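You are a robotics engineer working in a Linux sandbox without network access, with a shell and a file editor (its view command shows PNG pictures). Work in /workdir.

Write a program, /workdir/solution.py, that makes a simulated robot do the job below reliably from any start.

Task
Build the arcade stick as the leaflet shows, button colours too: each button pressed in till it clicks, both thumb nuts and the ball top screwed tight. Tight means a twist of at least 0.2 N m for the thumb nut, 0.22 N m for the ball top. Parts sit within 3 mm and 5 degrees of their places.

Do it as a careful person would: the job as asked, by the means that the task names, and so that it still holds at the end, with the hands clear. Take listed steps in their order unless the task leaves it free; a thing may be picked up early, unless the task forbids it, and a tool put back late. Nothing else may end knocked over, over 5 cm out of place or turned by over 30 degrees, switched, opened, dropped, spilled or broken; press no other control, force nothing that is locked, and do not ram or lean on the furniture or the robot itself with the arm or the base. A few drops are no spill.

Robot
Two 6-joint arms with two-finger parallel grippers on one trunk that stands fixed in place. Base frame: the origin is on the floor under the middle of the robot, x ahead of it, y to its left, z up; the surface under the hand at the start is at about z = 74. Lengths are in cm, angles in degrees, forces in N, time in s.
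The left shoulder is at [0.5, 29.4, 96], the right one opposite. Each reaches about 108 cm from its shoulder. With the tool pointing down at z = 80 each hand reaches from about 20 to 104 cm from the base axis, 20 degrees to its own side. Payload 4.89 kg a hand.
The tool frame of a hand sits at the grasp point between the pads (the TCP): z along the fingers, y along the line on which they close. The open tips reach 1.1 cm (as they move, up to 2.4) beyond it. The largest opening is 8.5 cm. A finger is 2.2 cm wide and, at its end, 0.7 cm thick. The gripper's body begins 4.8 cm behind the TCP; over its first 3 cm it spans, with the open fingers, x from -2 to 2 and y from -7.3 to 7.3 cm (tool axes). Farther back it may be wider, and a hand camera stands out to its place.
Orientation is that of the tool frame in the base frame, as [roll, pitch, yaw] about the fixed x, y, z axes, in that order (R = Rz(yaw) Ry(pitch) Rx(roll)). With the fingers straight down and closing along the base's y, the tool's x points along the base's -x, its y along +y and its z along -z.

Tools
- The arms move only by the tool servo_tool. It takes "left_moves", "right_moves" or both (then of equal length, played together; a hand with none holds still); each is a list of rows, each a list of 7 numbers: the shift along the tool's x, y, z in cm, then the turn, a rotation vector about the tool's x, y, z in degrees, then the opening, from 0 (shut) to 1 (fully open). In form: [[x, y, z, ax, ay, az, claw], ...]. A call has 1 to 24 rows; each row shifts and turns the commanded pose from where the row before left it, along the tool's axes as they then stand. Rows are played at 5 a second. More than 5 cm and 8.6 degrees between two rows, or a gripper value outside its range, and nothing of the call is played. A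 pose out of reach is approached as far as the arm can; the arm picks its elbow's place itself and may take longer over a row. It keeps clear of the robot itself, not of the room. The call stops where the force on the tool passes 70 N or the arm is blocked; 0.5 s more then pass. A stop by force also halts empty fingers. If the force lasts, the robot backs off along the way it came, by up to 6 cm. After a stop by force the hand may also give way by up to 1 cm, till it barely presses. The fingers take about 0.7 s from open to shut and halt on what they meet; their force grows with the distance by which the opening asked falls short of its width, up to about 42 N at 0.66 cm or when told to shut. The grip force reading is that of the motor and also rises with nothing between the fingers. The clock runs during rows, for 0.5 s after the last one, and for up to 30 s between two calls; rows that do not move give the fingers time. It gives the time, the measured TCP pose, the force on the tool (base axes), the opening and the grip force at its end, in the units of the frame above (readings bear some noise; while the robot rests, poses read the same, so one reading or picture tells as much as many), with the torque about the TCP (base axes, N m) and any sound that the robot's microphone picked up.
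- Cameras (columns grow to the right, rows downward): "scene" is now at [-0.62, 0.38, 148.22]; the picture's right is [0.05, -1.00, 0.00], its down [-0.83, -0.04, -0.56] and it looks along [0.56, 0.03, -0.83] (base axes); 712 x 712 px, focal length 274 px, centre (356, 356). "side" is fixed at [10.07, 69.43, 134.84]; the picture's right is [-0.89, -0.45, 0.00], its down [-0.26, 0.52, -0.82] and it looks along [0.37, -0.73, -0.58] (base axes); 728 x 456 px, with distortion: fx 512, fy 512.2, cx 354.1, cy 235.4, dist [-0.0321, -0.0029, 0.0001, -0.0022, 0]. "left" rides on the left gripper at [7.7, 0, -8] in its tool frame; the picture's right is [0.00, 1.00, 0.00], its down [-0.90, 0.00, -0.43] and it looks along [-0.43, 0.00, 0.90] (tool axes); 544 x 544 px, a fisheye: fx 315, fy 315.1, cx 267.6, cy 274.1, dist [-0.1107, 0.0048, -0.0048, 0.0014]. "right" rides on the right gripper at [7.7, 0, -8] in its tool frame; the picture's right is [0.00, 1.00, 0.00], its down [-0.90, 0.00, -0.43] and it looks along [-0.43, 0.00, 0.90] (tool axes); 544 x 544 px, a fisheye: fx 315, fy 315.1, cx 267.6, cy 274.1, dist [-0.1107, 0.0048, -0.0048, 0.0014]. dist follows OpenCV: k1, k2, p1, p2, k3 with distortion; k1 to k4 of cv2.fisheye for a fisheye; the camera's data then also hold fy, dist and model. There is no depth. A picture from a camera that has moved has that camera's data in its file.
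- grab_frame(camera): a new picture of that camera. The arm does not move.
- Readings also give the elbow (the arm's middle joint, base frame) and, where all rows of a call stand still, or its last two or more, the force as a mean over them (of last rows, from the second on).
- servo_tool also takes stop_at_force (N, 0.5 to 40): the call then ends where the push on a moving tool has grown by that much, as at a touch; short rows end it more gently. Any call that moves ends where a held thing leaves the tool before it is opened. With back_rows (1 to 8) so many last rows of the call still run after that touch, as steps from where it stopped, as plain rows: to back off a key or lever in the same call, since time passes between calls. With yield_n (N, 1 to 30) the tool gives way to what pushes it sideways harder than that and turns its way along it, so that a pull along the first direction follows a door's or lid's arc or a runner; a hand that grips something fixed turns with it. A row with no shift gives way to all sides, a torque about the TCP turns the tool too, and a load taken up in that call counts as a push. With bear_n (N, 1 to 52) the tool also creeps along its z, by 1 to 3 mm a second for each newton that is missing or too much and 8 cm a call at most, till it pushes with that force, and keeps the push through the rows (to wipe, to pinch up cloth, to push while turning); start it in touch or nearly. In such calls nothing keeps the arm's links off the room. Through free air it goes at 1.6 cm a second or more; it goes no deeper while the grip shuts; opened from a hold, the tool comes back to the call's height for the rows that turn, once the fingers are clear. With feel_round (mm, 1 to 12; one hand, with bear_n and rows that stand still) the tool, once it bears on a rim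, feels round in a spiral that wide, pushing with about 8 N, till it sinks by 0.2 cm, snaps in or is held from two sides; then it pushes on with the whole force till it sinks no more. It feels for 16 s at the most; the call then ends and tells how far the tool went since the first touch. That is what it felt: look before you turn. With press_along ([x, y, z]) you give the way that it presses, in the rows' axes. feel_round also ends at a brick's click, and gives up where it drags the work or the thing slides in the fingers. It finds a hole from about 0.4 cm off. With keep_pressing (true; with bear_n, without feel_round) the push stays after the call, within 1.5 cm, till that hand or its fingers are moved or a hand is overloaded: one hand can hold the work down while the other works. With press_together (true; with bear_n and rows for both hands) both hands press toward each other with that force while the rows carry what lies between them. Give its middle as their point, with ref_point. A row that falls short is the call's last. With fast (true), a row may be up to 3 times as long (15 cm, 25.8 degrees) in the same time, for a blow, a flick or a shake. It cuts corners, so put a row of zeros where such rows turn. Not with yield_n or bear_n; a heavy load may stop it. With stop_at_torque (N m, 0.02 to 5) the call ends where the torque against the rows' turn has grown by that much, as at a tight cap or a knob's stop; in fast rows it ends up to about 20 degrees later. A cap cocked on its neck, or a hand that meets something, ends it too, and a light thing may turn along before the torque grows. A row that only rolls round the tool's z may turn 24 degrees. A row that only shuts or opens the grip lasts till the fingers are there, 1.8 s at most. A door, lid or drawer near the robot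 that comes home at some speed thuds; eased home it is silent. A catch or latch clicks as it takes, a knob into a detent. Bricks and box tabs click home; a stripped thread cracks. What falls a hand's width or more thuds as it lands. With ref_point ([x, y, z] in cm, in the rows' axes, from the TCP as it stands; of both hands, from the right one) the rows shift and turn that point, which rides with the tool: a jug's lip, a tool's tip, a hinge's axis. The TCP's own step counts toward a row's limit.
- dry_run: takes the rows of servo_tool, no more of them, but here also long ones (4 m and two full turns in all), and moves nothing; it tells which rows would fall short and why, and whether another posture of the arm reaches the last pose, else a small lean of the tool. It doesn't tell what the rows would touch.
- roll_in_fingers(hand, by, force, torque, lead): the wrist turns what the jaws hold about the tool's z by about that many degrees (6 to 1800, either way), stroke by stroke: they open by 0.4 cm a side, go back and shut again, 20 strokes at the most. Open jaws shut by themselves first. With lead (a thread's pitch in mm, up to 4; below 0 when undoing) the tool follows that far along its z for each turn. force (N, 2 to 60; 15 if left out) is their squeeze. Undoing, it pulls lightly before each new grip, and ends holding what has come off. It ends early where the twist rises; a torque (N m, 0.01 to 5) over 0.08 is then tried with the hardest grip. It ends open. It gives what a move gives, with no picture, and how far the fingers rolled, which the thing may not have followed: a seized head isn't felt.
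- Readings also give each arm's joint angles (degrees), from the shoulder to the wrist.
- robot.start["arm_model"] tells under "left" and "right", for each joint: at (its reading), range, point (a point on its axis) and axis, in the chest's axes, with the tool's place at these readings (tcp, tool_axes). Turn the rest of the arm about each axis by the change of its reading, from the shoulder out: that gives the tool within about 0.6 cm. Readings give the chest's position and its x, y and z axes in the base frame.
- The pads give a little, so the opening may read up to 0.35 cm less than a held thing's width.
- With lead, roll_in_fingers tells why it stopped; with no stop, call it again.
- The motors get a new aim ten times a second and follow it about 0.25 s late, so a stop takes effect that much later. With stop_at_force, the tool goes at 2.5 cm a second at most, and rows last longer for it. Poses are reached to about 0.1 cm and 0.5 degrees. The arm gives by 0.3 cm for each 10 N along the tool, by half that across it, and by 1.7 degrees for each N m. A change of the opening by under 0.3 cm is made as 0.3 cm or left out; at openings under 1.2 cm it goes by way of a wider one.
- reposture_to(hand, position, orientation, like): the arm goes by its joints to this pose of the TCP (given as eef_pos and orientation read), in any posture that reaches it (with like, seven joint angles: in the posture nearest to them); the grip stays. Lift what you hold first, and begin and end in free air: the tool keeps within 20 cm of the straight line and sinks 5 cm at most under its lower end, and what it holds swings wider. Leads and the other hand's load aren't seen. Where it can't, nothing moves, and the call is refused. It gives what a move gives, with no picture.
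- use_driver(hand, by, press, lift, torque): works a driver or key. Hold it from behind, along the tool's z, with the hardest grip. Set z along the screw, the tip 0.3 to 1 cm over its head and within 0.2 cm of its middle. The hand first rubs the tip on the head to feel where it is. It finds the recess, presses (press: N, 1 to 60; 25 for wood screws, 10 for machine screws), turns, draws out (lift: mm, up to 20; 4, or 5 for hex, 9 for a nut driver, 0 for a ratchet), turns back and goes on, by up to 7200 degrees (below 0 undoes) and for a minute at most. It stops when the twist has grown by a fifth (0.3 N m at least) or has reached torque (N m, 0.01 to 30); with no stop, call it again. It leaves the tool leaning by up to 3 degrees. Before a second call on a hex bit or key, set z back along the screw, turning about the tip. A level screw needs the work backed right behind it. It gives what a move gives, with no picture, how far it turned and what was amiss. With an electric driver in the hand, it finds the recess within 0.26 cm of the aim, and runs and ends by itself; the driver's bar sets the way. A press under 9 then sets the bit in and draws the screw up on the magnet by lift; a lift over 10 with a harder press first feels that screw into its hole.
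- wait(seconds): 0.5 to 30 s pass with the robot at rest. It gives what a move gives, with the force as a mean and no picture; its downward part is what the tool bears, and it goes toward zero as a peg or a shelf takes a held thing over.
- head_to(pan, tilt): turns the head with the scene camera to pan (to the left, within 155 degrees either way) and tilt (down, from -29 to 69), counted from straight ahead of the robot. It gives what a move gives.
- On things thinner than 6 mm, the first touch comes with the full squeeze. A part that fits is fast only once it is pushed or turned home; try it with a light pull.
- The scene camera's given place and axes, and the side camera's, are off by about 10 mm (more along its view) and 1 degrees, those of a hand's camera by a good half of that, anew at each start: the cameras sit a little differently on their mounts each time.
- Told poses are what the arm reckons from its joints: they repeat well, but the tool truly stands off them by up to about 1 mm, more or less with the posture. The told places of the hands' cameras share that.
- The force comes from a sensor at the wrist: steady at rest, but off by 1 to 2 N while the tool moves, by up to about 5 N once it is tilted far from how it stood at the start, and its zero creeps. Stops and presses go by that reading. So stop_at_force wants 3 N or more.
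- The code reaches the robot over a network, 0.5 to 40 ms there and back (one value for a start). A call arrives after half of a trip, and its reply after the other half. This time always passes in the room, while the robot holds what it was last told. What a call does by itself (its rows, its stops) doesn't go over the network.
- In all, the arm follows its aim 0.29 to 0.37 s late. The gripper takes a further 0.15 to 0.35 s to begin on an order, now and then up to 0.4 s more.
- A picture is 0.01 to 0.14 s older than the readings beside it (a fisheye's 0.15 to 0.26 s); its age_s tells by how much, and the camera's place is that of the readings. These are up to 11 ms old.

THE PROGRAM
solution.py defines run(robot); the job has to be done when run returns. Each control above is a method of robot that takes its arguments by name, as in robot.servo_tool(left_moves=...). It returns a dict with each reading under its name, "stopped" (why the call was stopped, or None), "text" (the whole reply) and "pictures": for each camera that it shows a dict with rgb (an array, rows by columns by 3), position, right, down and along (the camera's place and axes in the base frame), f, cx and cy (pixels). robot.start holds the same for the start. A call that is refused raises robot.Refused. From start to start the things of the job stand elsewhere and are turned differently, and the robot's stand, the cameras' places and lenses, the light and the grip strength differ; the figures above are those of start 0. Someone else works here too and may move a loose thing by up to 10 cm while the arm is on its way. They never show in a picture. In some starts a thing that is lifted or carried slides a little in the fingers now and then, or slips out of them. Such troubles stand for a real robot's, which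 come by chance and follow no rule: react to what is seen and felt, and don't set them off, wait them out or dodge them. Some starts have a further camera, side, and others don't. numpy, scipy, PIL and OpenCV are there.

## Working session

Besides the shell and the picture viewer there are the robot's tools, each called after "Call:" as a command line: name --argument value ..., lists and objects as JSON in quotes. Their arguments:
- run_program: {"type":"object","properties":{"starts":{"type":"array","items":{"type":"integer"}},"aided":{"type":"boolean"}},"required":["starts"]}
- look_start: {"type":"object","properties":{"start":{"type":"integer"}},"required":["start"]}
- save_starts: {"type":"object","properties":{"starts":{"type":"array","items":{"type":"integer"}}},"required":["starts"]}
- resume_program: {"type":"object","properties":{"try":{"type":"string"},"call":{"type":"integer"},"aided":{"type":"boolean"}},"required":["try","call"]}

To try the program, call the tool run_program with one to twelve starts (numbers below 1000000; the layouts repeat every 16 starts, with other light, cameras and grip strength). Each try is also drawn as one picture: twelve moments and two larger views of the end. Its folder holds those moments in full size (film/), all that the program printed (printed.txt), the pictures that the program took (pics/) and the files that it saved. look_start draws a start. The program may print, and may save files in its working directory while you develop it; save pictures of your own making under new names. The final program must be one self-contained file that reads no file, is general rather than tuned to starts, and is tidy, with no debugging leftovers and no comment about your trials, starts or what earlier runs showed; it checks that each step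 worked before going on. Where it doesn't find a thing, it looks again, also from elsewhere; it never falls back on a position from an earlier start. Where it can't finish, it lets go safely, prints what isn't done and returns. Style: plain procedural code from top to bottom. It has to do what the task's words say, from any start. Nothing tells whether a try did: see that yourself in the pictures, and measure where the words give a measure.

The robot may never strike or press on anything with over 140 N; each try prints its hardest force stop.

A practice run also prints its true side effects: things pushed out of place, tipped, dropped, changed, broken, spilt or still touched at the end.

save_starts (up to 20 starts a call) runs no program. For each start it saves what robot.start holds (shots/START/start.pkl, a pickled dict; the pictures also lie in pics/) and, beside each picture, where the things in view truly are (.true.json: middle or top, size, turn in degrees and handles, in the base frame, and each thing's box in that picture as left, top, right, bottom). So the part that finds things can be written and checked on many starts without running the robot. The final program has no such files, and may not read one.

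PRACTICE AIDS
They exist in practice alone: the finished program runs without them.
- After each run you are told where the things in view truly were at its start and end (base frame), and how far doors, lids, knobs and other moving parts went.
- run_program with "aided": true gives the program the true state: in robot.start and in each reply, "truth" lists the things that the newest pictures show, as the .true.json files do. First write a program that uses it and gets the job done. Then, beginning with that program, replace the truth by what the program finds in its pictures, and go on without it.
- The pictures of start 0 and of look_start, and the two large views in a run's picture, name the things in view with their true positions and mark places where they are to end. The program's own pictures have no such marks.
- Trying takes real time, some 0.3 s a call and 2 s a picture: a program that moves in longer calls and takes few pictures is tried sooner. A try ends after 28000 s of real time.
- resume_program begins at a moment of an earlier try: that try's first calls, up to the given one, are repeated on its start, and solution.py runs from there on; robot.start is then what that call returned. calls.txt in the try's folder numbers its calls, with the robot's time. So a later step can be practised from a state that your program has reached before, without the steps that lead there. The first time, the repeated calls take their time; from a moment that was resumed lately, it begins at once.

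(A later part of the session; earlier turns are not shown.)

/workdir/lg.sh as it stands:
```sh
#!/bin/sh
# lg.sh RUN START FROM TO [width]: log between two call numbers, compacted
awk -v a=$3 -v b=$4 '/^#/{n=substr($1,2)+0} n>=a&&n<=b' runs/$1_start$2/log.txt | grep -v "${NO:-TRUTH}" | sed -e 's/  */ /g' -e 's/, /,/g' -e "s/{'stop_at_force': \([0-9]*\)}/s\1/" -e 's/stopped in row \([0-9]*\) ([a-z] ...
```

Call:
run_program --starts '[122,125,128,130,132,133,134,135,136,137,138,139]' --aided true

```text
start 122: the program ran to its end; ended at 1702 s after 808 calls; force stops 0; side effects: none; picture: runs/027_start122/film.png
truly, at the start (base frame, cm): encoder board middle [30.0, 8.5, 75.2], turned -90.0 degrees; lever unit middle [26.1, 17.5, 78.6], turned -31.0 degrees; top panel middle [41.5, 35.5, 76.6], turned 0.0 degrees; shaft sleeve middle [25.8, 8.2, 76.2], turned -32.0 degrees; dust washer middle [34.2, -21.5, 75.7], turned -90.0 degrees; thumb nut middle [22.6, -4.8, 74.9], turned -149.0 degrees; thumb nut middle [27.8, -4.2, 75.3], turned -123.0 degrees; ball top middle [28.0, -15.0, 76.6], turned -90.0 degrees; blue arcade button middle [46.6, -15.0, 76.0], turned -90.0 degrees; blue arcade button middle [46.9, -29.6, 76.0], turned 13.0 degrees; red arcade button middle [51.7, -9.2, 76.0], turned -47.0 degrees; red arcade button middle [40.4, -15.0, 76.0], turned -90.0 degrees; yellow arcade button middle [62.1, -20.1, 75.4], turned -180.0 degrees; yellow arcade button middle [40.4, -8.5, 76.0], turned -90.0 degrees; green arcade button middle [46.6, -21.5, 76.0], turned -90.0 degrees; green arcade button middle [52.8, -15.0, 76.0], turned -90.0 degrees
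truly, at the end (base frame, cm): encoder board middle [45.9, 6.0, 76.4], turned -90.0 degrees; lever unit middle [45.4, 17.5, 79.3], turned 1.0 degrees; top panel middle [45.9, 10.0, 79.5], turned -90.0 degrees; shaft sleeve middle [45.4, 17.5, 80.8], turned -63.0 degrees; dust washer middle [45.5, 17.4, 79.8], turned -101.0 degrees; thumb nut middle [52.2, -0.8, 80.4], turned -115.0 degrees; thumb nut middle [39.6, 20.8, 80.4], turned 167.0 degrees; ball top middle [45.4, 17.5, 84.0], turned -7.0 degrees; blue arcade button middle [46.0, 11.8, 79.1], turned -112.0 degrees; blue arcade button middle [42.1, 11.8, 79.1], turned -17.0 degrees; red arcade button middle [43.4, 8.0, 79.1], turned -100.0 degrees; red arcade button middle [47.3, 8.0, 79.1], turned -111.0 degrees; yellow arcade button middle [43.4, 4.2, 79.1], turned 166.0 degrees; yellow arcade button middle [47.3, 4.2, 79.1], turned -138.0 degrees; green arcade button middle [46.5, 0.4, 79.1], turned -99.0 degrees; green arcade button middle [42.6, 0.4, 79.1], turned -150.0 degrees
[#205] thumb nut: the fingers did not shut on the thumb nut
[#234] thumb nut: the fingers did not shut on the thumb nut
[#601] green button: the fingers did not shut on the button
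[#808] The arcade stick is built.
[#808] cpu 106 s, real 2376 s

start 125: the program ran to its end; ended at 1613 s after 792 calls; force stops 0; side effects: none; picture: runs/027_start125/film.png
truly, at the start (base frame, cm): encoder board middle [30.0, 8.5, 75.2], turned -90.0 degrees; lever unit middle [32.9, 17.5, 78.6], turned -173.0 degrees; top panel middle [41.5, 35.5, 76.6], turned 0.0 degrees; shaft sleeve middle [42.5, -4.4, 76.2], turned -175.0 degrees; dust washer middle [34.2, -21.5, 75.7], turned -90.0 degrees; thumb nut middle [35.0, 1.1, 75.3], turned -110.0 degrees; thumb nut middle [39.3, -9.6, 75.3], turned -80.0 degrees; ball top middle [23.7, 6.9, 76.3], turned -14.0 degrees; blue arcade button middle [49.5, -15.4, 76.0], turned -60.0 degrees; blue arcade button middle [26.1, -24.8, 76.0], turned -131.0 degrees; red arcade button middle [52.8, -8.5, 76.0], turned -90.0 degrees; red arcade button middle [25.0, -8.1, 76.0], turned -8.0 degrees; yellow arcade button middle [52.4, -29.4, 76.0], turned 147.0 degrees; yellow arcade button middle [34.4, -5.1, 76.0], turned 176.0 degrees; green arcade button middle [46.6, -21.5, 76.0], turned -90.0 degrees; green arcade button middle [57.7, -16.6, 75.7], turned 1.0 degrees
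truly, at the end (base frame, cm): encoder board middle [45.7, 6.1, 76.4], turned -91.0 degrees; lever unit middle [45.6, 17.7, 79.3], turned 180.0 degrees; top panel middle [45.8, 10.2, 79.5], turned -92.0 degrees; shaft sleeve middle [45.6, 17.7, 80.8], turned 106.0 degrees; dust washer middle [45.6, 17.7, 79.8], turned -105.0 degrees; thumb nut middle [51.9, -0.8, 80.4], turned -148.0 degrees; thumb nut middle [39.8, 21.1, 80.4], turned -139.0 degrees; ball top middle [45.6, 17.7, 84.0], turned 32.0 degrees; blue arcade button middle [45.9, 12.0, 79.1], turned -82.0 degrees; blue arcade button middle [42.0, 12.1, 79.1], turned -118.0 degrees; red arcade button middle [43.3, 8.2, 79.1], turned -138.0 degrees; red arcade button middle [47.2, 8.1, 79.1], turned -27.0 degrees; yellow arcade button middle [43.2, 4.4, 79.1], turned 102.0 degrees; yellow arcade button middle [47.1, 4.3, 79.1], turned 134.0 degrees; green arcade button middle [42.3, 0.7, 79.1], turned -100.0 degrees; green arcade button middle [46.2, 0.6, 79.1], turned -1.0 degrees
[#373] red button: the fingers did not shut on the button
[#792] The arcade stick is built.
[#792] cpu 86 s, real 2148 s

start 128: the program ran to its end; ended at 1550 s after 682 calls; force stops 0; side effects: none; picture: runs/027_start128/film.png
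truly, at the start (base frame, cm): encoder board middle [40.0, 3.5, 75.2], turned -90.0 degrees; lever unit middle [34.6, 13.3, 78.6], turned -5.0 degrees; top panel middle [51.5, 30.5, 76.6], turned 0.0 degrees; shaft sleeve middle [44.1, -3.2, 76.2], turned 37.0 degrees; dust washer middle [44.2, -26.5, 75.7], turned -90.0 degrees; thumb nut middle [43.8, -20.5, 75.3], turned -55.0 degrees; thumb nut middle [36.4, -7.7, 75.3], turned -123.0 degrees; ball top middle [35.3, -17.8, 76.3], turned -64.0 degrees; blue arcade button middle [56.6, -20.0, 76.0], turned -90.0 degrees; blue arcade button middle [47.3, -31.7, 76.0], turned 79.0 degrees; red arcade button middle [62.8, -13.5, 76.0], turned -90.0 degrees; red arcade button middle [50.4, -20.0, 76.0], turned -90.0 degrees; yellow arcade button middle [72.2, -23.4, 75.4], turned -12.0 degrees; yellow arcade button middle [48.1, -12.9, 76.0], turned -173.0 degrees; green arcade button middle [56.6, -26.5, 76.0], turned -90.0 degrees; green arcade button middle [62.8, -20.0, 76.0], turned -90.0 degrees
truly, at the end (base frame, cm): encoder board middle [56.0, 1.1, 76.4], turned -90.0 degrees; lever unit middle [55.5, 12.5, 79.3], turned 1.0 degrees; top panel middle [56.0, 5.0, 79.5], turned -90.0 degrees; shaft sleeve middle [55.5, 12.5, 80.8], turned 17.0 degrees; dust washer middle [55.5, 12.5, 79.8], turned 72.0 degrees; thumb nut middle [49.7, 15.8, 80.4], turned -120.0 degrees; thumb nut middle [62.3, -5.8, 80.4], turned -168.0 degrees; ball top middle [55.5, 12.5, 84.0], turned 55.0 degrees; blue arcade button middle [56.0, 6.8, 79.1], turned -99.0 degrees; blue arcade button middle [52.1, 6.8, 79.1], turned 171.0 degrees; red arcade button middle [57.4, 3.0, 79.1], turned -47.0 degrees; red arcade button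 middle [53.5, 3.0, 79.1], turned -99.0 degrees; yellow arcade button middle [53.4, -0.8, 79.1], turned -9.0 degrees; yellow arcade button middle [57.3, -0.8, 79.1], turned 153.0 degrees; green arcade button middle [52.6, -4.6, 79.1], turned -90.0 degrees; green arcade button middle [56.5, -4.6, 79.1], turned -99.0 degrees
[#52] lever unit: the lever unit did not go in
[#596] dust washer: the washer slipped out of the fingers
[#682] The arcade stick is built.
[#682] cpu 84 s, real 2078 s

start 130: the program ran to its end; ended at 380 s after 260 calls; force stops 0; side effects: none; picture: runs/027_start130/film.png
truly, at the start (base frame, cm): encoder board middle [43.5, 9.0, 75.2], turned -110.0 degrees; lever unit middle [43.3, 21.3, 78.6], turned 75.0 degrees; top panel middle [51.5, 35.5, 76.6], turned 0.0 degrees; shaft sleeve middle [31.9, -12.0, 74.6], turned -86.0 degrees; dust washer middle [44.2, -21.5, 75.7], turned -90.0 degrees; thumb nut middle [32.9, -6.3, 75.0], turned 36.0 degrees; thumb nut middle [37.0, -1.0, 75.3], turned -90.0 degrees; ball top middle [34.4, -20.1, 76.3], turned -110.0 degrees; blue arcade button middle [45.4, -15.0, 76.0], turned 88.0 degrees; blue arcade button middle [41.9, -31.2, 75.7], turned 172.0 degrees; red arcade button middle [60.9, -11.7, 76.0], turned 163.0 degrees; red arcade button middle [34.7, 6.2, 76.0], turned -167.0 degrees; yellow arcade button middle [68.8, -28.0, 75.6], turned -125.0 degrees; yellow arcade button middle [48.6, -6.8, 76.0], turned -95.0 degrees; green arcade button middle [56.6, -18.8, 76.0], turned -15.0 degrees; green arcade button middle [54.0, -12.8, 76.0], turned -117.0 degrees
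truly, at the end (base frame, cm): encoder board middle [55.8, 6.0, 76.4], turned -91.0 degrees; lever unit middle [55.5, 17.5, 79.3], turned 89.0 degrees; top panel middle [55.9, 9.9, 80.9], turned -96.0 degrees; shaft sleeve middle [31.9, -12.0, 74.6], turned -86.0 degrees; dust washer middle [44.2, -21.5, 75.7], turned -90.0 degrees; thumb nut middle [32.9, -6.3, 75.0], turned 35.0 degrees; thumb nut middle [37.0, -1.0, 75.3], turned -90.0 degrees; ball top middle [34.5, -20.1, 76.3], turned -110.0 degrees; blue arcade button middle [45.4, -15.0, 76.0], turned 88.0 degrees; blue arcade button middle [41.9, -31.2, 75.7], turned 172.0 degrees; red arcade button middle [60.9, -11.7, 76.0], turned 163.0 degrees; red arcade button middle [34.7, 6.2, 76.0], turned -167.0 degrees; yellow arcade button middle [68.8, -28.0, 75.6], turned -125.0 degrees; yellow arcade button middle [48.6, -6.8, 76.0], turned -95.0 degrees; green arcade button middle [56.6, -18.8, 76.0], turned -15.0 degrees; green arcade button middle [54.0, -12.8, 76.0], turned -117.0 degrees
[#64] encoder board: a finger met something beside the encoder board
[#155] find the small parts: the top panel is not level
[#176] find the small parts: the top panel is not level
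[#197] find the small parts: the top panel is not level
[#218] find the small parts: the top panel is not level
[#239] find the small parts: the top panel is not level
[#260] find the small parts: the top panel is not level
[#260] Not done: find the small parts, thumb nut, thumb nut, white button, black button, white button, blue button, red button, yellow button, green button, blue button, red button, yellow button, green button, check the buttons, shaft sleeve, dust washer, ball top, clear the way
[#260] cpu 35 s, real 543 s

start 132: the program ran to its end; ended at 1455 s after 636 calls; force stops 0; side effects: none; picture: runs/027_start132/film.png
truly, at the start (base frame, cm): encoder board middle [40.0, 3.5, 75.2], turned -90.0 degrees; lever unit middle [43.5, 11.8, 78.6], turned -9.0 degrees; top panel middle [51.5, 30.5, 76.6], turned 0.0 degrees; shaft sleeve middle [35.7, -0.8, 76.2], turned -177.0 degrees; dust washer middle [44.2, -26.5, 75.7], turned -90.0 degrees; thumb nut middle [45.1, -0.3, 75.3], turned -160.0 degrees; thumb nut middle [32.9, -5.5, 75.0], turned -67.0 degrees; ball top middle [34.0, -21.3, 76.3], turned -63.0 degrees; blue arcade button middle [56.6, -20.0, 76.0], turned -90.0 degrees; blue arcade button middle [50.4, -26.5, 76.0], turned -90.0 degrees; red arcade button middle [64.8, -12.0, 76.0], turned 148.0 degrees; red arcade button middle [50.4, -20.0, 76.0], turned -90.0 degrees; yellow arcade button middle [63.7, -32.2, 76.0], turned -14.0 degrees; yellow arcade button middle [50.4, -13.5, 76.0], turned -90.0 degrees; green arcade button middle [56.6, -26.5, 76.0], turned -90.0 degrees; green arcade button middle [34.7, -15.4, 76.0], turned 162.0 degrees
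truly, at the end (base frame, cm): encoder board middle [56.0, 1.0, 76.4], turned -90.0 degrees; lever unit middle [55.5, 12.5, 79.3], turned 1.0 degrees; top panel middle [56.0, 5.0, 79.5], turned -91.0 degrees; shaft sleeve middle [55.5, 12.5, 80.8], turned 128.0 degrees; dust washer middle [55.4, 12.4, 79.8], turned -90.0 degrees; thumb nut middle [49.7, 15.8, 80.4], turned 169.0 degrees; thumb nut middle [62.2, -5.8, 80.4], turned -43.0 degrees; ball top middle [55.5, 12.5, 84.0], turned 32.0 degrees; blue arcade button middle [52.1, 6.8, 79.1], turned -98.0 degrees; blue arcade button middle [56.0, 6.8, 79.1], turned -90.0 degrees; red arcade button middle [57.4, 3.0, 79.1], turned 177.0 degrees; red arcade button middle [53.5, 3.0, 79.1], turned -99.0 degrees; yellow arcade button middle [53.4, -0.8, 79.1], turned -76.0 degrees; yellow arcade button middle [57.3, -0.8, 79.1], turned -137.0 degrees; green arcade button middle [52.6, -4.6, 79.1], turned -90.0 degrees; green arcade button middle [56.5, -4.6, 79.1], turned 145.0 degrees
[#636] The arcade stick is built.
[#636] cpu 72 s, real 1964 s

start 133: the program ran to its end; ended at 328 s after 232 calls; force stops 0; side effects: none; picture: runs/027_start133/film.png
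truly, at the start (base frame, cm): encoder board middle [48.0, 7.0, 75.2], turned -93.0 degrees; lever unit middle [50.0, 19.5, 78.6], turned -90.0 degrees; top panel middle [61.5, 35.5, 76.6], turned 0.0 degrees; shaft sleeve middle [54.7, 10.4, 76.2], turned 63.0 degrees; dust washer middle [54.2, -21.5, 75.7], turned -90.0 degrees; thumb nut middle [49.1, -1.0, 75.3], turned 57.0 degrees; thumb nut middle [42.6, 4.5, 74.8], turned -88.0 degrees; ball top middle [44.7, -14.8, 76.3], turned 122.0 degrees; blue arcade button middle [66.6, -15.0, 76.0], turned -90.0 degrees; blue arcade button middle [47.7, -25.5, 76.0], turned 140.0 degrees; red arcade button middle [70.1, -5.9, 76.0], turned -178.0 degrees; red arcade button middle [52.1, -14.6, 76.0], turned 103.0 degrees; yellow arcade button middle [82.2, -22.5, 75.4], turned 136.0 degrees; yellow arcade button middle [60.4, -8.5, 76.0], turned -90.0 degrees; green arcade button middle [66.6, -21.5, 76.0], turned -90.0 degrees; green arcade button middle [76.1, -12.0, 76.0], turned 103.0 degrees
truly, at the end (base frame, cm): encoder board middle [66.0, 6.2, 76.4], turned -92.0 degrees; lever unit middle [65.8, 17.6, 79.3], turned -92.0 degrees; top panel middle [66.2, 10.3, 80.3], turned -93.0 degrees; shaft sleeve middle [54.7, 10.4, 76.2], turned 63.0 degrees; dust washer middle [54.2, -21.5, 75.7], turned -90.0 degrees; thumb nut middle [49.1, -1.0, 75.3], turned 57.0 degrees; thumb nut middle [42.6, 4.5, 74.8], turned -88.0 degrees; ball top middle [44.7, -14.8, 76.3], turned 122.0 degrees; blue arcade button middle [66.6, -15.0, 76.0], turned -90.0 degrees; blue arcade button middle [47.7, -25.5, 76.0], turned 140.0 degrees; red arcade button middle [70.1, -5.9, 76.0], turned -178.0 degrees; red arcade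 button middle [52.1, -14.6, 76.0], turned 103.0 degrees; yellow arcade button middle [82.2, -22.5, 75.4], turned 136.0 degrees; yellow arcade button middle [60.4, -8.5, 76.0], turned -90.0 degrees; green arcade button middle [66.6, -21.5, 76.0], turned -90.0 degrees; green arcade button middle [76.1, -12.0, 76.0], turned 103.0 degrees
[#127] find the small parts: the top panel is not level
[#148] find the small parts: the top panel is not level
[#169] find the small parts: the top panel is not level
[#190] find the small parts: the top panel is not level
[#211] find the small parts: the top panel is not level
[#232] find the small parts: the top panel is not level
[#232] Not done: find the small parts, thumb nut, thumb nut, white button, black button, white button, blue button, red button, yellow button, green button, blue button, red button, yellow button, green button, check the buttons, shaft sleeve, dust washer, ball top, clear the way
[#232] cpu 27 s, real 439 s

start 134: the program ran to its end; ended at 1537 s after 688 calls; force stops 0; side effects: none; picture: runs/027_start134/film.png
truly, at the start (base frame, cm): encoder board middle [40.0, 8.5, 75.2], turned -90.0 degrees; lever unit middle [41.8, 16.9, 78.6], turned 79.0 degrees; top panel middle [51.5, 35.5, 76.6], turned 0.0 degrees; shaft sleeve middle [44.1, 5.1, 76.2], turned 72.0 degrees; dust washer middle [44.2, -21.5, 75.7], turned -90.0 degrees; thumb nut middle [33.8, 3.5, 75.3], turned -33.0 degrees; thumb nut middle [35.3, -5.0, 75.3], turned -118.0 degrees; ball top middle [37.3, -12.9, 76.3], turned -171.0 degrees; blue arcade button middle [56.6, -15.0, 76.0], turned -90.0 degrees; blue arcade button middle [43.1, -28.6, 76.0], turned -67.0 degrees; red arcade button middle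 [64.5, -9.7, 76.0], turned -173.0 degrees; red arcade button middle [50.4, -15.0, 76.0], turned -90.0 degrees; yellow arcade button middle [65.9, -22.4, 76.0], turned 86.0 degrees; yellow arcade button middle [50.4, -8.5, 76.0], turned -90.0 degrees; green arcade button middle [56.6, -21.5, 76.0], turned -90.0 degrees; green arcade button middle [62.8, -15.0, 76.0], turned -90.0 degrees
truly, at the end (base frame, cm): encoder board middle [56.0, 6.1, 76.4], turned -90.0 degrees; lever unit middle [55.5, 17.5, 79.3], turned -179.0 degrees; top panel middle [56.0, 10.0, 79.5], turned -90.0 degrees; shaft sleeve middle [55.5, 17.5, 80.8], turned 52.0 degrees; dust washer middle [55.4, 17.5, 79.8], turned -104.0 degrees; thumb nut middle [49.7, 20.8, 80.4], turned -98.0 degrees; thumb nut middle [62.2, -0.8, 80.4], turned 179.0 degrees; ball top middle [55.5, 17.5, 84.0], turned -132.0 degrees; blue arcade button middle [56.0, 11.8, 79.1], turned -99.0 degrees; blue arcade button middle [52.1, 11.8, 79.1], turned -86.0 degrees; red arcade button middle [57.3, 8.0, 79.1], turned 171.0 degrees; red arcade button middle [53.4, 8.0, 79.1], turned -111.0 degrees; yellow arcade button middle [53.4, 4.2, 79.1], turned 80.0 degrees; yellow arcade button middle [57.3, 4.2, 79.1], turned -135.0 degrees; green arcade button middle [52.6, 0.4, 79.1], turned -99.0 degrees; green arcade button middle [56.5, 0.4, 79.1], turned -99.0 degrees
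[#213] white button: the fingers did not shut on the small button
[#688] The arcade stick is built.
[#688] cpu 101 s, real 2056 s

start 135: the program ran to its end; ended at 1458 s after 618 calls; force stops 0; side effects: none; picture: runs/027_start135/film.png
truly, at the start (base frame, cm): encoder board middle [32.1, 9.7, 75.2], turned 56.0 degrees; lever unit middle [31.0, 21.5, 78.6], turned 99.0 degrees; top panel middle [41.5, 35.5, 76.6], turned 0.0 degrees; shaft sleeve middle [23.8, -10.4, 76.2], turned -66.0 degrees; dust washer middle [34.2, -21.5, 75.7], turned -90.0 degrees; thumb nut middle [33.4, -3.6, 75.3], turned 71.0 degrees; thumb nut middle [25.5, -4.5, 75.3], turned 42.0 degrees; ball top middle [28.0, -15.0, 76.6], turned -90.0 degrees; blue arcade button middle [46.6, -15.0, 76.0], turned -90.0 degrees; blue arcade button middle [25.4, -20.7, 76.0], turned -118.0 degrees; red arcade button middle [53.8, -5.6, 76.0], turned 5.0 degrees; red arcade button middle [40.4, -15.0, 76.0], turned -90.0 degrees; yellow arcade button middle [61.5, -21.5, 75.4], turned 149.0 degrees; yellow arcade button middle [40.9, -6.5, 76.0], turned -154.0 degrees; green arcade button middle [46.6, -21.5, 76.0], turned -90.0 degrees; green arcade button middle [52.8, -15.0, 76.0], turned -90.0 degrees
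truly, at the end (base frame, cm): encoder board middle [46.0, 6.0, 76.4], turned -90.0 degrees; lever unit middle [45.5, 17.5, 79.3], turned 91.0 degrees; top panel middle [46.0, 10.0, 79.5], turned -91.0 degrees; shaft sleeve middle [45.5, 17.5, 80.8], turned -105.0 degrees; dust washer middle [45.5, 17.6, 79.8], turned -103.0 degrees; thumb nut middle [52.2, -0.8, 80.4], turned 9.0 degrees; thumb nut middle [39.7, 20.8, 80.4], turned -30.0 degrees; ball top middle [45.5, 17.5, 84.0], turned -9.0 degrees; blue arcade button middle [42.1, 11.9, 79.1], turned -112.0 degrees; blue arcade button middle [46.0, 11.8, 79.1], turned -136.0 degrees; red arcade button middle [47.4, 8.0, 79.1], turned -83.0 degrees; red arcade button middle [43.5, 8.0, 79.1], turned -112.0 degrees; yellow arcade button middle [43.4, 4.2, 79.1], turned 108.0 degrees; yellow arcade button middle [47.3, 4.2, 79.1], turned 124.0 degrees; green arcade button middle [42.6, 0.5, 79.1], turned -100.0 degrees; green arcade button middle [46.5, 0.4, 79.1], turned -112.0 degrees
[#618] The arcade stick is built.
[#618] cpu 69 s, real 1904 s

start 136: the program ran to its end; ended at 1812 s after 917 calls; force stops 0; side effects: none; picture: runs/027_start136/film.png
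truly, at the start (base frame, cm): encoder board middle [30.3, 7.1, 75.2], turned 96.0 degrees; lever unit middle [25.6, 22.2, 78.6], turned -33.0 degrees; top panel middle [41.5, 35.5, 76.6], turned 0.0 degrees; shaft sleeve middle [58.2, -0.1, 74.6], turned -100.0 degrees; dust washer middle [34.2, -21.5, 75.7], turned -90.0 degrees; thumb nut middle [40.5, -5.6, 75.3], turned -41.0 degrees; thumb nut middle [29.0, -0.3, 75.3], turned -161.0 degrees; ball top middle [24.7, -12.3, 76.3], turned 135.0 degrees; blue arcade button middle [46.6, -15.0, 76.0], turned -90.0 degrees; blue arcade button middle [23.7, -21.8, 76.0], turned 103.0 degrees; red arcade button middle [40.8, -11.3, 76.0], turned 101.0 degrees; red arcade button middle [40.8, -16.4, 76.0], turned -176.0 degrees; yellow arcade button middle [55.4, -21.6, 76.0], turned 145.0 degrees; yellow arcade button middle [22.5, 7.2, 75.8], turned 95.0 degrees; green arcade button middle [46.6, -21.5, 76.0], turned -90.0 degrees; green arcade button middle [57.5, -15.4, 75.8], turned 165.0 degrees
truly, at the end (base frame, cm): encoder board middle [45.9, 6.1, 76.4], turned -90.0 degrees; lever unit middle [45.5, 17.5, 79.3], turned 1.0 degrees; top panel middle [46.0, 10.0, 79.5], turned -90.0 degrees; shaft sleeve middle [45.5, 17.5, 80.8], turned -172.0 degrees; dust washer middle [45.4, 17.5, 79.8], turned -102.0 degrees; thumb nut middle [39.7, 20.9, 80.4], turned -173.0 degrees; thumb nut middle [52.2, -0.8, 80.4], turned 133.0 degrees; ball top middle [45.5, 17.5, 84.0], turned -110.0 degrees; blue arcade button middle [46.0, 11.8, 79.1], turned -112.0 degrees; blue arcade button middle [42.1, 11.9, 79.1], turned -79.0 degrees; red arcade button middle [43.5, 8.0, 79.1], turned 81.0 degrees; red arcade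 button middle [47.4, 8.0, 79.1], turned 123.0 degrees; yellow arcade button middle [43.4, 4.2, 79.1], turned 135.0 degrees; yellow arcade button middle [47.3, 4.2, 79.1], turned 132.0 degrees; green arcade button middle [42.6, 0.5, 79.1], turned -100.0 degrees; green arcade button middle [46.5, 0.4, 79.1], turned 3.0 degrees
[#70] encoder board: the fingers did not shut on the encoder board
[#778] shaft sleeve: the sleeve would not stand up
[#917] The arcade stick is built.
[#917] cpu 127 s, real 2480 s

start 137: the program ran to its end; ended at 1446 s after 624 calls; force stops 0; side effects: none; picture: runs/027_start137/film.png
truly, at the start (base frame, cm): encoder board middle [37.0, -0.4, 75.2], turned 160.0 degrees; lever unit middle [32.7, 16.9, 78.6], turned -89.0 degrees; top panel middle [46.5, 30.5, 76.6], turned 0.0 degrees; shaft sleeve middle [33.0, -13.5, 76.2], turned -90.0 degrees; dust washer middle [39.2, -26.5, 75.7], turned -90.0 degrees; thumb nut middle [40.0, -15.2, 75.3], turned -106.0 degrees; thumb nut middle [37.4, -6.8, 75.3], turned -134.0 degrees; ball top middle [28.9, -17.9, 76.3], turned -25.0 degrees; blue arcade button middle [51.6, -20.0, 76.0], turned -90.0 degrees; blue arcade button middle [34.4, -32.9, 76.0], turned -67.0 degrees; red arcade button middle [57.8, -13.5, 76.0], turned -90.0 degrees; red arcade button middle [39.0, -20.6, 76.0], turned -27.0 degrees; yellow arcade button middle [53.3, -34.7, 76.0], turned -90.0 degrees; yellow arcade button middle [45.4, -13.5, 76.0], turned -90.0 degrees; green arcade button middle [51.6, -26.5, 76.0], turned -90.0 degrees; green arcade button middle [59.4, -19.9, 76.0], turned -3.0 degrees
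truly, at the end (base frame, cm): encoder board middle [51.0, 1.0, 76.4], turned -91.0 degrees; lever unit middle [50.7, 12.5, 79.3], turned -90.0 degrees; top panel middle [51.0, 5.0, 79.5], turned -91.0 degrees; shaft sleeve middle [50.6, 12.5, 80.8], turned -117.0 degrees; dust washer middle [50.6, 12.5, 79.8], turned -90.0 degrees; thumb nut middle [44.9, 15.9, 80.4], turned -177.0 degrees; thumb nut middle [57.1, -5.9, 80.4], turned 169.0 degrees; ball top middle [50.7, 12.5, 84.0], turned -18.0 degrees; blue arcade button middle [51.1, 6.8, 79.1], turned -98.0 degrees; blue arcade button middle [47.2, 6.9, 79.1], turned -58.0 degrees; red arcade button middle [52.4, 3.0, 79.1], turned -46.0 degrees; red arcade button middle [48.5, 3.1, 79.1], turned -35.0 degrees; yellow arcade button middle [48.4, -0.7, 79.1], turned -126.0 degrees; yellow arcade button middle [52.3, -0.8, 79.1], turned -139.0 degrees; green arcade button middle [51.4, -4.6, 79.1], turned -86.0 degrees; green arcade button middle [47.5, -4.5, 79.1], turned -15.0 degrees
[#624] The arcade stick is built.
[#624] cpu 70 s, real 1880 s

start 138: the program ran to its end; ended at 1564 s after 755 calls; force stops 0; side effects: none; picture: runs/027_start138/film.png
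truly, at the start (base frame, cm): encoder board middle [30.0, 8.5, 75.2], turned -90.0 degrees; lever unit middle [26.1, 17.5, 78.6], turned -31.0 degrees; top panel middle [41.5, 35.5, 76.6], turned 0.0 degrees; shaft sleeve middle [25.8, 8.2, 76.2], turned -32.0 degrees; dust washer middle [34.2, -21.5, 75.7], turned -90.0 degrees; thumb nut middle [22.6, -4.8, 74.9], turned -149.0 degrees; thumb nut middle [27.8, -4.2, 75.3], turned -123.0 degrees; ball top middle [28.0, -15.0, 76.6], turned -90.0 degrees; blue arcade button middle [46.6, -15.0, 76.0], turned -90.0 degrees; blue arcade button middle [46.9, -29.6, 76.0], turned 13.0 degrees; red arcade button middle [51.7, -9.2, 76.0], turned -47.0 degrees; red arcade button middle [40.4, -15.0, 76.0], turned -90.0 degrees; yellow arcade button middle [62.1, -20.1, 75.4], turned -180.0 degrees; yellow arcade button middle [40.4, -8.5, 76.0], turned -90.0 degrees; green arcade button middle [46.6, -21.5, 76.0], turned -90.0 degrees; green arcade button middle [52.8, -15.0, 76.0], turned -90.0 degrees
truly, at the end (base frame, cm): encoder board middle [45.9, 6.0, 76.4], turned -90.0 degrees; lever unit middle [45.5, 17.5, 79.3], turned 1.0 degrees; top panel middle [46.0, 10.0, 79.5], turned -91.0 degrees; shaft sleeve middle [45.5, 17.5, 80.8], turned -81.0 degrees; dust washer middle [45.5, 17.5, 79.8], turned -101.0 degrees; thumb nut middle [52.2, -0.8, 80.4], turned 82.0 degrees; thumb nut middle [39.7, 20.8, 80.4], turned 168.0 degrees; ball top middle [45.5, 17.5, 84.0], turned -11.0 degrees; blue arcade button middle [46.0, 11.8, 79.1], turned -112.0 degrees; blue arcade button middle [42.1, 11.8, 79.1], turned -10.0 degrees; red arcade button middle [43.4, 8.0, 79.1], turned -100.0 degrees; red arcade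 button middle [47.3, 8.0, 79.1], turned -134.0 degrees; yellow arcade button middle [43.4, 4.2, 79.1], turned 138.0 degrees; yellow arcade button middle [47.3, 4.2, 79.1], turned -132.0 degrees; green arcade button middle [46.5, 0.4, 79.1], turned -99.0 degrees; green arcade button middle [42.6, 0.4, 79.1], turned -111.0 degrees
[#211] thumb nut: the fingers did not shut on the thumb nut
[#755] The arcade stick is built.
[#755] cpu 97 s, real 2005 s

start 139: the program ran to its end; ended at 1529 s after 649 calls; force stops 0; side effects: none; picture: runs/027_start139/film.png
truly, at the start (base frame, cm): encoder board middle [40.0, 8.5, 75.2], turned -90.0 degrees; lever unit middle [38.8, 20.2, 78.6], turned 20.0 degrees; top panel middle [51.5, 35.5, 76.6], turned 0.0 degrees; shaft sleeve middle [33.8, -14.1, 76.2], turned 132.0 degrees; dust washer middle [44.2, -21.5, 75.7], turned -90.0 degrees; thumb nut middle [37.6, -12.7, 75.3], turned 174.0 degrees; thumb nut middle [34.2, 10.1, 75.3], turned 127.0 degrees; ball top middle [43.5, -14.0, 76.3], turned 80.0 degrees; blue arcade button middle [56.6, -15.0, 76.0], turned -90.0 degrees; blue arcade button middle [37.6, -28.2, 76.0], turned 172.0 degrees; red arcade button middle [64.3, -6.8, 76.0], turned 131.0 degrees; red arcade button middle [49.3, -14.1, 76.0], turned 138.0 degrees; yellow arcade button middle [67.6, -23.3, 75.7], turned -154.0 degrees; yellow arcade button middle [43.6, -1.9, 76.0], turned -112.0 degrees; green arcade button middle [56.6, -21.5, 76.0], turned -90.0 degrees; green arcade button middle [62.8, -15.0, 76.0], turned -90.0 degrees
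truly, at the end (base frame, cm): encoder board middle [55.9, 6.0, 76.4], turned -90.0 degrees; lever unit middle [55.5, 17.5, 79.3], turned 1.0 degrees; top panel middle [56.0, 10.0, 79.5], turned -91.0 degrees; shaft sleeve middle [55.5, 17.4, 80.8], turned 112.0 degrees; dust washer middle [55.5, 17.4, 79.8], turned -102.0 degrees; thumb nut middle [62.2, -0.8, 80.4], turned 77.0 degrees; thumb nut middle [49.7, 20.8, 80.4], turned 41.0 degrees; ball top middle [55.5, 17.5, 84.0], turned 170.0 degrees; blue arcade button middle [56.0, 11.8, 79.1], turned -104.0 degrees; blue arcade button middle [52.1, 11.8, 79.1], turned 140.0 degrees; red arcade button middle [53.4, 8.0, 79.1], turned 159.0 degrees; red arcade button middle [57.3, 8.0, 79.1], turned 116.0 degrees; yellow arcade button middle [53.4, 4.2, 79.1], turned -154.0 degrees; yellow arcade button middle [57.3, 4.2, 79.1], turned -141.0 degrees; green arcade button middle [56.5, 0.4, 79.1], turned -103.0 degrees; green arcade button middle [52.6, 0.4, 79.1], turned -99.0 degrees
[#649] The arcade stick is built.
[#649] cpu 75 s, real 2045 s
```

```bash
cd /workdir; NO=XX ./lg.sh 027 133 24 108 240 | grep -v "pic \|dry " | cut -c1-240
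```

```text
#24 26 L move<touch_height<calibrate [61.56,34.14,81.01] y-176 g 0.0 23.6 
#25 29 L feel_down<touch_height<calibrate s3 [61.56,34.15,79.19] y-176 g 0.0 23.9 TOUCH12
 = touch_height <calibrate 76.77 off 0.02
#26 31 L move<calibrate<get_bearings [61.63,34.17,86.23] y-176 g 0.0 23.4 
 = calibrate <get_bearings [61.54,35.41,76.77] rv[0.1,0.0,-0.0] mount [0.13,0.08,-0.3,0.15,-0.32,-0.39] 2.5s
#28 34 L move<travel<find_in_view [51.88,4.02,104.6] y179 g 8.53 0.0 
 = find_flat <find_in_view case [66.07,9.85,79.28] rv[0.0,0.0,-90.0] sup 0.92 n169
#31 37 L move<travel<find_in_view [66.13,9.89,104.59] y179 g 8.53 0.0 
 = find_flat <find_in_view case [66.14,9.93,79.28] rv[0.0,-0.0,-89.7] sup 0.70 n180
#34 39 L move<travel<find_in_view [66.13,9.89,93.57] y-179 g 8.53 0.1 
 = find_flat <find_in_view case [65.99,9.93,79.28] rv[0.0,-0.0,-90.0] sup 0.95 n234
#35 STEP mount_in_case ['lever unit']
 = find_fallen <fetch_flat lever unit None
#37 42 L move<travel<find_in_view [49.95,18.93,87.56] y179 g 8.53 0.0 
 = find_flat <find_in_view lever unit [50.04,19.43,77.6] rv[-0.5,-0.2,0.1] sup 0.87 n94
#40 44 L move<travel<look_closely [50.07,19.44,86.58] y-156 g 8.53 0.1 
#42 47 L move<travel<look_closely [50.07,19.43,86.59] y133 g 8.53 0.1 
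 = fit_flat <fetch_flat lever unit [50.04,19.42,77.68] rv[0.3,1.4,0.0] sup 0.97 n210 d[-0.0,-0.0,0.08]
 = choose_grip <fetch_flat [50.04,19.42,78.32] rv[0.0,-180.0,-0.0] gap 6.7 room 2.96 cost 0.0
#45 49 L move<travel<grasp [50.08,19.39,85.5] y180 Tz 0.02 g 6.72 0.0 
#46 53 L feel_down<grasp<fetch_flat s5 [50.08,19.38,78.41] y180 g 6.72 0.1 
#47 54 L set_gap<grasp<fetch_flat [50.07,19.38,78.43] y180 F [-0.9,0.3,3.3] g 5.28 29.5 
 TRUTH lever unit [50.0,19.4,78.6] y-90 t0
#48 58 L move<travel<carry [65.55,17.5,81.44] y180 g 5.28 29.6 
 TRUTH lever unit [65.5,17.5,81.7] y-90 t0
 = fit_flat <see_case case [66.04,9.93,79.26] rv[0.0,0.0,-90.0] sup 0.92 n110 d[0.05,0.01,-0.01]
 = fit_held <see_held_flat [65.54,17.43,80.69] rv[0.2,-0.7,0.1] sup 0.89 n85 d[0.03,-0.12,0.0]
#50 60 L move<mount_in_case [65.56,17.51,81.07] y-180 g 5.28 30.1 
 TRUTH lever unit [65.5,17.5,81.3] y-90 t1
 = fit_flat <see_case case [65.99,9.92,79.26] rv[0.0,0.0,-90.0] sup 0.91 n93 d[-0.0,-0.01,-0.01]
 = fit_held <see_held_flat [65.52,17.41,80.34] rv[0.1,-0.4,0.2] sup 0.89 n85 d[-0.03,-0.02,0.02]
#52 61 L move<mount_in_case [65.55,17.51,80.36] [-179.8,-1.0,-180.0] g 5.28 29.2 
 TRUTH lever unit [65.5,17.5,80.6] y-90 t1
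#53 63 L feel_down<insert<mount_in_case s3 [65.63,17.52,79.74] [-179.8,-0.9,-180.0] g 5.28 29.6 TOUCH5
 TRUTH lever unit [65.5,17.5,80.0] y-90 t1
#54 64 L press<insert<mount_in_case {'bear_n': 8,'press_along': [-0.01604964967118223,0.0038582336245214046,0.9998637521076212]} [65.6,17.46,79.15] [-179.9,-0.7,-180.0] F [2.5,0.1,1.5] g 5.28 29.6 
 TRUTH lever unit [65.5,17.5,79.4] y-90 t1
 = insert <mount_in_case 78.42 goal 78.09 enough 78.64
#55 65 L press<mount_in_case {'bear_n': 10,'press_along': [-0.01604964967118223,0.0038582336245214046,0.9998637521076212]} [65.58,17.45,79.13] y-180 F [0.2,1.0,10.0] g 5.28 29.6 
 TRUTH lever unit [65.5,17.5,79.4] y-90 t0
#56 67 L set_gap<release<mount_in_case [65.57,17.45,79.13] y-180 g 6.28 0.1 
 TRUTH lever unit [65.5,17.5,79.3] y-90 t0
#57 68 L move<release<mount_in_case [65.53,17.47,86.57] [-179.9,-0.8,-180.0] Tz -0.02 g 6.28 0.1 
#58 70 L move<mount_in_case [65.54,17.45,87.07] [-179.9,-0.8,-180.0] g 8.47 0.0 
 = fit_flat <see_case case [65.98,9.93,79.25] rv[0.0,0.0,-90.0] sup 0.93 n180 d[-0.01,0.0,-0.02]
 = fit_flat <mount_in_case lever unit [65.51,17.39,78.36] rv[0.3,-0.4,-0.1] sup 0.99 n107 d[0.02,-0.04,-0.03]
#59 STEP mount_in_case ['encoder board']
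 = find_fallen <fetch_flat encoder board None
#61 72 L move<travel<find_in_view [49.94,7.53,87.59] y-180 g 8.47 0.1 
 = find_flat <find_in_view encoder board [48.03,6.89,74.73] rv[0.3,-1.0,-93.5] sup 0.94 n171
#64 74 L move<travel<look_closely [48.11,6.9,86.58] y-171 g 8.47 0.0 
#66 77 L move<travel<look_closely [48.0,6.89,86.53] y119 g 8.47 0.0 
 = fit_flat <fetch_flat encoder board [48.04,6.91,74.69] rv[0.5,-0.8,-93.3] sup 0.91 n290 d[0.01,0.01,-0.03]
 = choose_grip <fetch_flat [48.08,7.7,77.0] rv[130.9,123.5,0.0] gap 5.0 room 1.05 cost 0.1
#69 79 L move<travel<grasp [48.05,7.68,85.63] y86 g 5.0 0.0 
#70 83 L feel_down<grasp<fetch_flat s5 [48.03,7.71,76.98] y86 g 5.0 0.1 
#71 85 L set_gap<grasp<fetch_flat [48.03,7.71,76.98] y86 g 3.6 29.9 
#72 89 L move<travel<carry [65.92,6.74,80.42] y89 Tz 0.02 g 3.6 29.7 
 TRUTH encoder board [65.9,6.1,78.6] y-90 t0
 = fit_flat <see_case case [66.04,9.93,79.26] rv[-0.0,-0.0,-90.1] sup 0.75 n54 d[0.04,0.01,-0.01]
 = fit_held <see_held_flat [65.96,5.91,78.11] rv[0.5,0.2,-90.5] sup 0.78 n124 d[-0.0,-0.03,-0.02]
#74 90 L move<mount_in_case [66.02,6.76,80.23] y90 g 3.6 29.9 
 TRUTH encoder board [66.0,6.1,78.5] y-90 t0
 = fit_flat <see_case case [66.02,9.94,79.24] rv[-0.0,-0.0,-90.0] sup 0.72 n52 d[0.02,0.01,-0.03]
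 = fit_held <see_held_flat [66.06,5.91,77.91] rv[0.0,-0.8,-90.0] sup 0.78 n124 d[-0.02,-0.0,-0.01]
#76 92 L move<mount_in_case [66.03,6.77,79.51] y90 g 3.6 29.5 
 TRUTH encoder board [66.0,6.1,77.7] y-90 t1
#77 94 L feel_down<insert<mount_in_case s3 [65.99,6.73,78.22] y90 g 3.6 29.5 TOUCH8
 TRUTH encoder board [66.0,6.0,76.4] y-90 t1
 = insert <mount_in_case 75.90 goal 75.64 enough 76.19
#78 95 L press<mount_in_case {'bear_n': 10,'press_along': [-0.0016568852188179415,0.006360039638734447,0.9999784020803476]} [66.01,6.71,78.2] y90 F [-2.1,1.2,9.5] Tz -0.03 g 3.6 29.7 
 TRUTH encoder board [66.0,6.0,76.4] y-90 t0
#79 97 L set_gap<release<mount_in_case [66.01,6.72,78.21] y90 g 4.6 0.0 
#80 98 L move<release<mount_in_case [66.0,6.73,86.48] y90 g 4.6 0.1 
#81 100 L move<mount_in_case [66.0,6.74,87.08] y90 g 8.47 0.1 
 = fit_flat <see_case case [66.04,9.9,79.26] rv[-0.0,-0.0,-90.0] sup 0.76 n146 d[0.04,-0.03,-0.01]
 = fit_flat <mount_in_case encoder board [66.02,5.85,75.78] rv[0.4,0.6,-89.9] sup 0.93 n160 d[-0.01,-0.05,-0.15]
#82 STEP mount_panel []
 = find_fallen <mount_panel top panel None
#83 104 L move<travel<mount_panel [66.66,7.92,86.87] y-169 g 8.47 0.0 
 = fit_flat <see_case case [66.01,9.91,79.27] rv[0.0,0.0,-90.1] sup 0.68 n130 d[0.01,-0.01,0.01]
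#86 107 L move<travel<find_in_view [63.56,36.15,86.52] y-79 g 8.47 0.1 
 = find_flat <find_in_view top panel [61.54,35.42,76.79] rv[0.1,0.1,-0.1] sup 1.00 n394
#88 109 L move<travel<grasp [63.56,36.14,85.58] y-79 Tz 0.02 g 7.0 0.1 
#89 112 L feel_down<grasp<mount_panel s5 [63.5,36.12,77.9] y-79 g 7.0 0.0 
#90 114 L set_gap<grasp<mount_panel [63.5,36.13,77.92] y-79 F [-0.7,0.8,4.7] Tz -0.19 g 4.88 28.7 
 TRUTH top panel [61.6,35.3,76.6] y4 t0
#91 116 L move<mount_panel [63.47,36.14,80.92] y-79 g 4.88 29.6 
 TRUTH top panel [61.5,35.3,79.6] y4 t0
 = find_flat <see_held_flat top panel [61.57,35.22,79.78] rv[0.1,0.1,3.8] sup 0.99 n296
#93 121 L move<travel<carry [66.82,7.87,85.68] y-173 g 4.88 29.1 
 TRUTH top panel [66.1,9.9,84.3] y-90 t0
 = find_flat <see_held_flat top panel [66.15,9.81,84.53] rv[-0.1,0.2,-90.2] sup 0.90 n259
#95 122 L move<mount_panel [66.71,7.98,83.24] y-173 g 4.88 29.1 
 TRUTH top panel [66.0,10.0,81.9] y-90 t0
 = find_flat <see_held_flat top panel [66.05,9.89,82.09] rv[-0.0,0.2,-90.2] sup 0.98 n280
#97 124 L move<mount_panel [66.59,8.05,82.75] y-173 g 4.88 29.4 
 TRUTH top panel [65.9,10.1,81.4] y-90 t0
#98 125 L feel_down<insert<mount_panel s3 [66.61,8.05,82.04] y-173 Tz -0.05 g 4.88 29.0 TOUCH6
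 TRUTH top panel [65.9,10.1,80.7] y-90 t0
#99 126 L press<insert<mount_panel {'bear_n': 8,'press_along': [-0.0014336316490821568,-0.0022811355882289977,0.999996370553775]} [66.61,8.04,81.16] y-173 g 4.88 29.1 
 TRUTH top panel [65.9,10.1,79.8] y-90 t0
#100 144 L press<insert<mount_panel {'bear_n': 8,'press_along': [-0.0014336316490821568,-0.0022811355882289977,0.999996370553775],'feel_round': 2} [66.6,8.0,80.7] y-175 F [-7.4,-9.8,5.8] Tz 1.39 g 4.85 29.2 the left tool went since the firs
 TRUTH encoder board [65.9,6.0,76.4] y-90 t0; lever unit [65.5,17.5,79.3] y-91 t0; top panel [65.9,10.0,79.5] y-91 t0
 = insert <mount_panel 79.55 goal 79.37 enough 79.92
#101 145 L press<mount_panel {'bear_n': 8,'press_along': [-0.0014336316490821568,-0.0022811355882289977,0.999996370553775]} [66.65,8.06,80.68] y-175 F [-7.7,-7.8,6.7] Tz 1.3 g 4.85 28.6 
 TRUTH encoder board [65.9,6.1,76.4] y-91 t0; lever unit [65.6,17.6,79.3] y-91 t0; top panel [66.0,10.1,79.5] y-91 t0
 = find_flat <see_held_flat top panel [65.99,10.0,79.69] rv[0.1,0.1,-91.4] sup 0.97 n266
#103 148 L set_gap<release<mount_panel [66.66,8.34,80.39] [-179.3,-0.4,-177.0] F [-5.9,-2.3,1.4] Tz 0.78 g 6.85 0.1 
 TRUTH lever unit [65.7,17.6,79.3] y-92 t0; top panel [66.0,10.1,79.5] y-92 t0
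#104 149 L move<release<mount_panel [66.79,8.49,86.6] [-179.4,0.1,-178.3] g 6.85 0.1 
 TRUTH encoder board [66.0,6.2,76.4] y-92 t0; lever unit [65.8,17.6,79.3] y-92 t0; top panel [66.3,10.3,80.3] y-93 t6
#105 150 L move<release<mount_panel [66.68,8.0,86.61] y-173 g 6.85 0.2 
#106 154 L move<travel<park [58.04,55.96,104.62] y180 g 8.53 0.0 
#106 STEP take_over []
#107 158 R move<travel<take_over [65.96,9.97,93.69] y-180 g 8.53 0.1 
```

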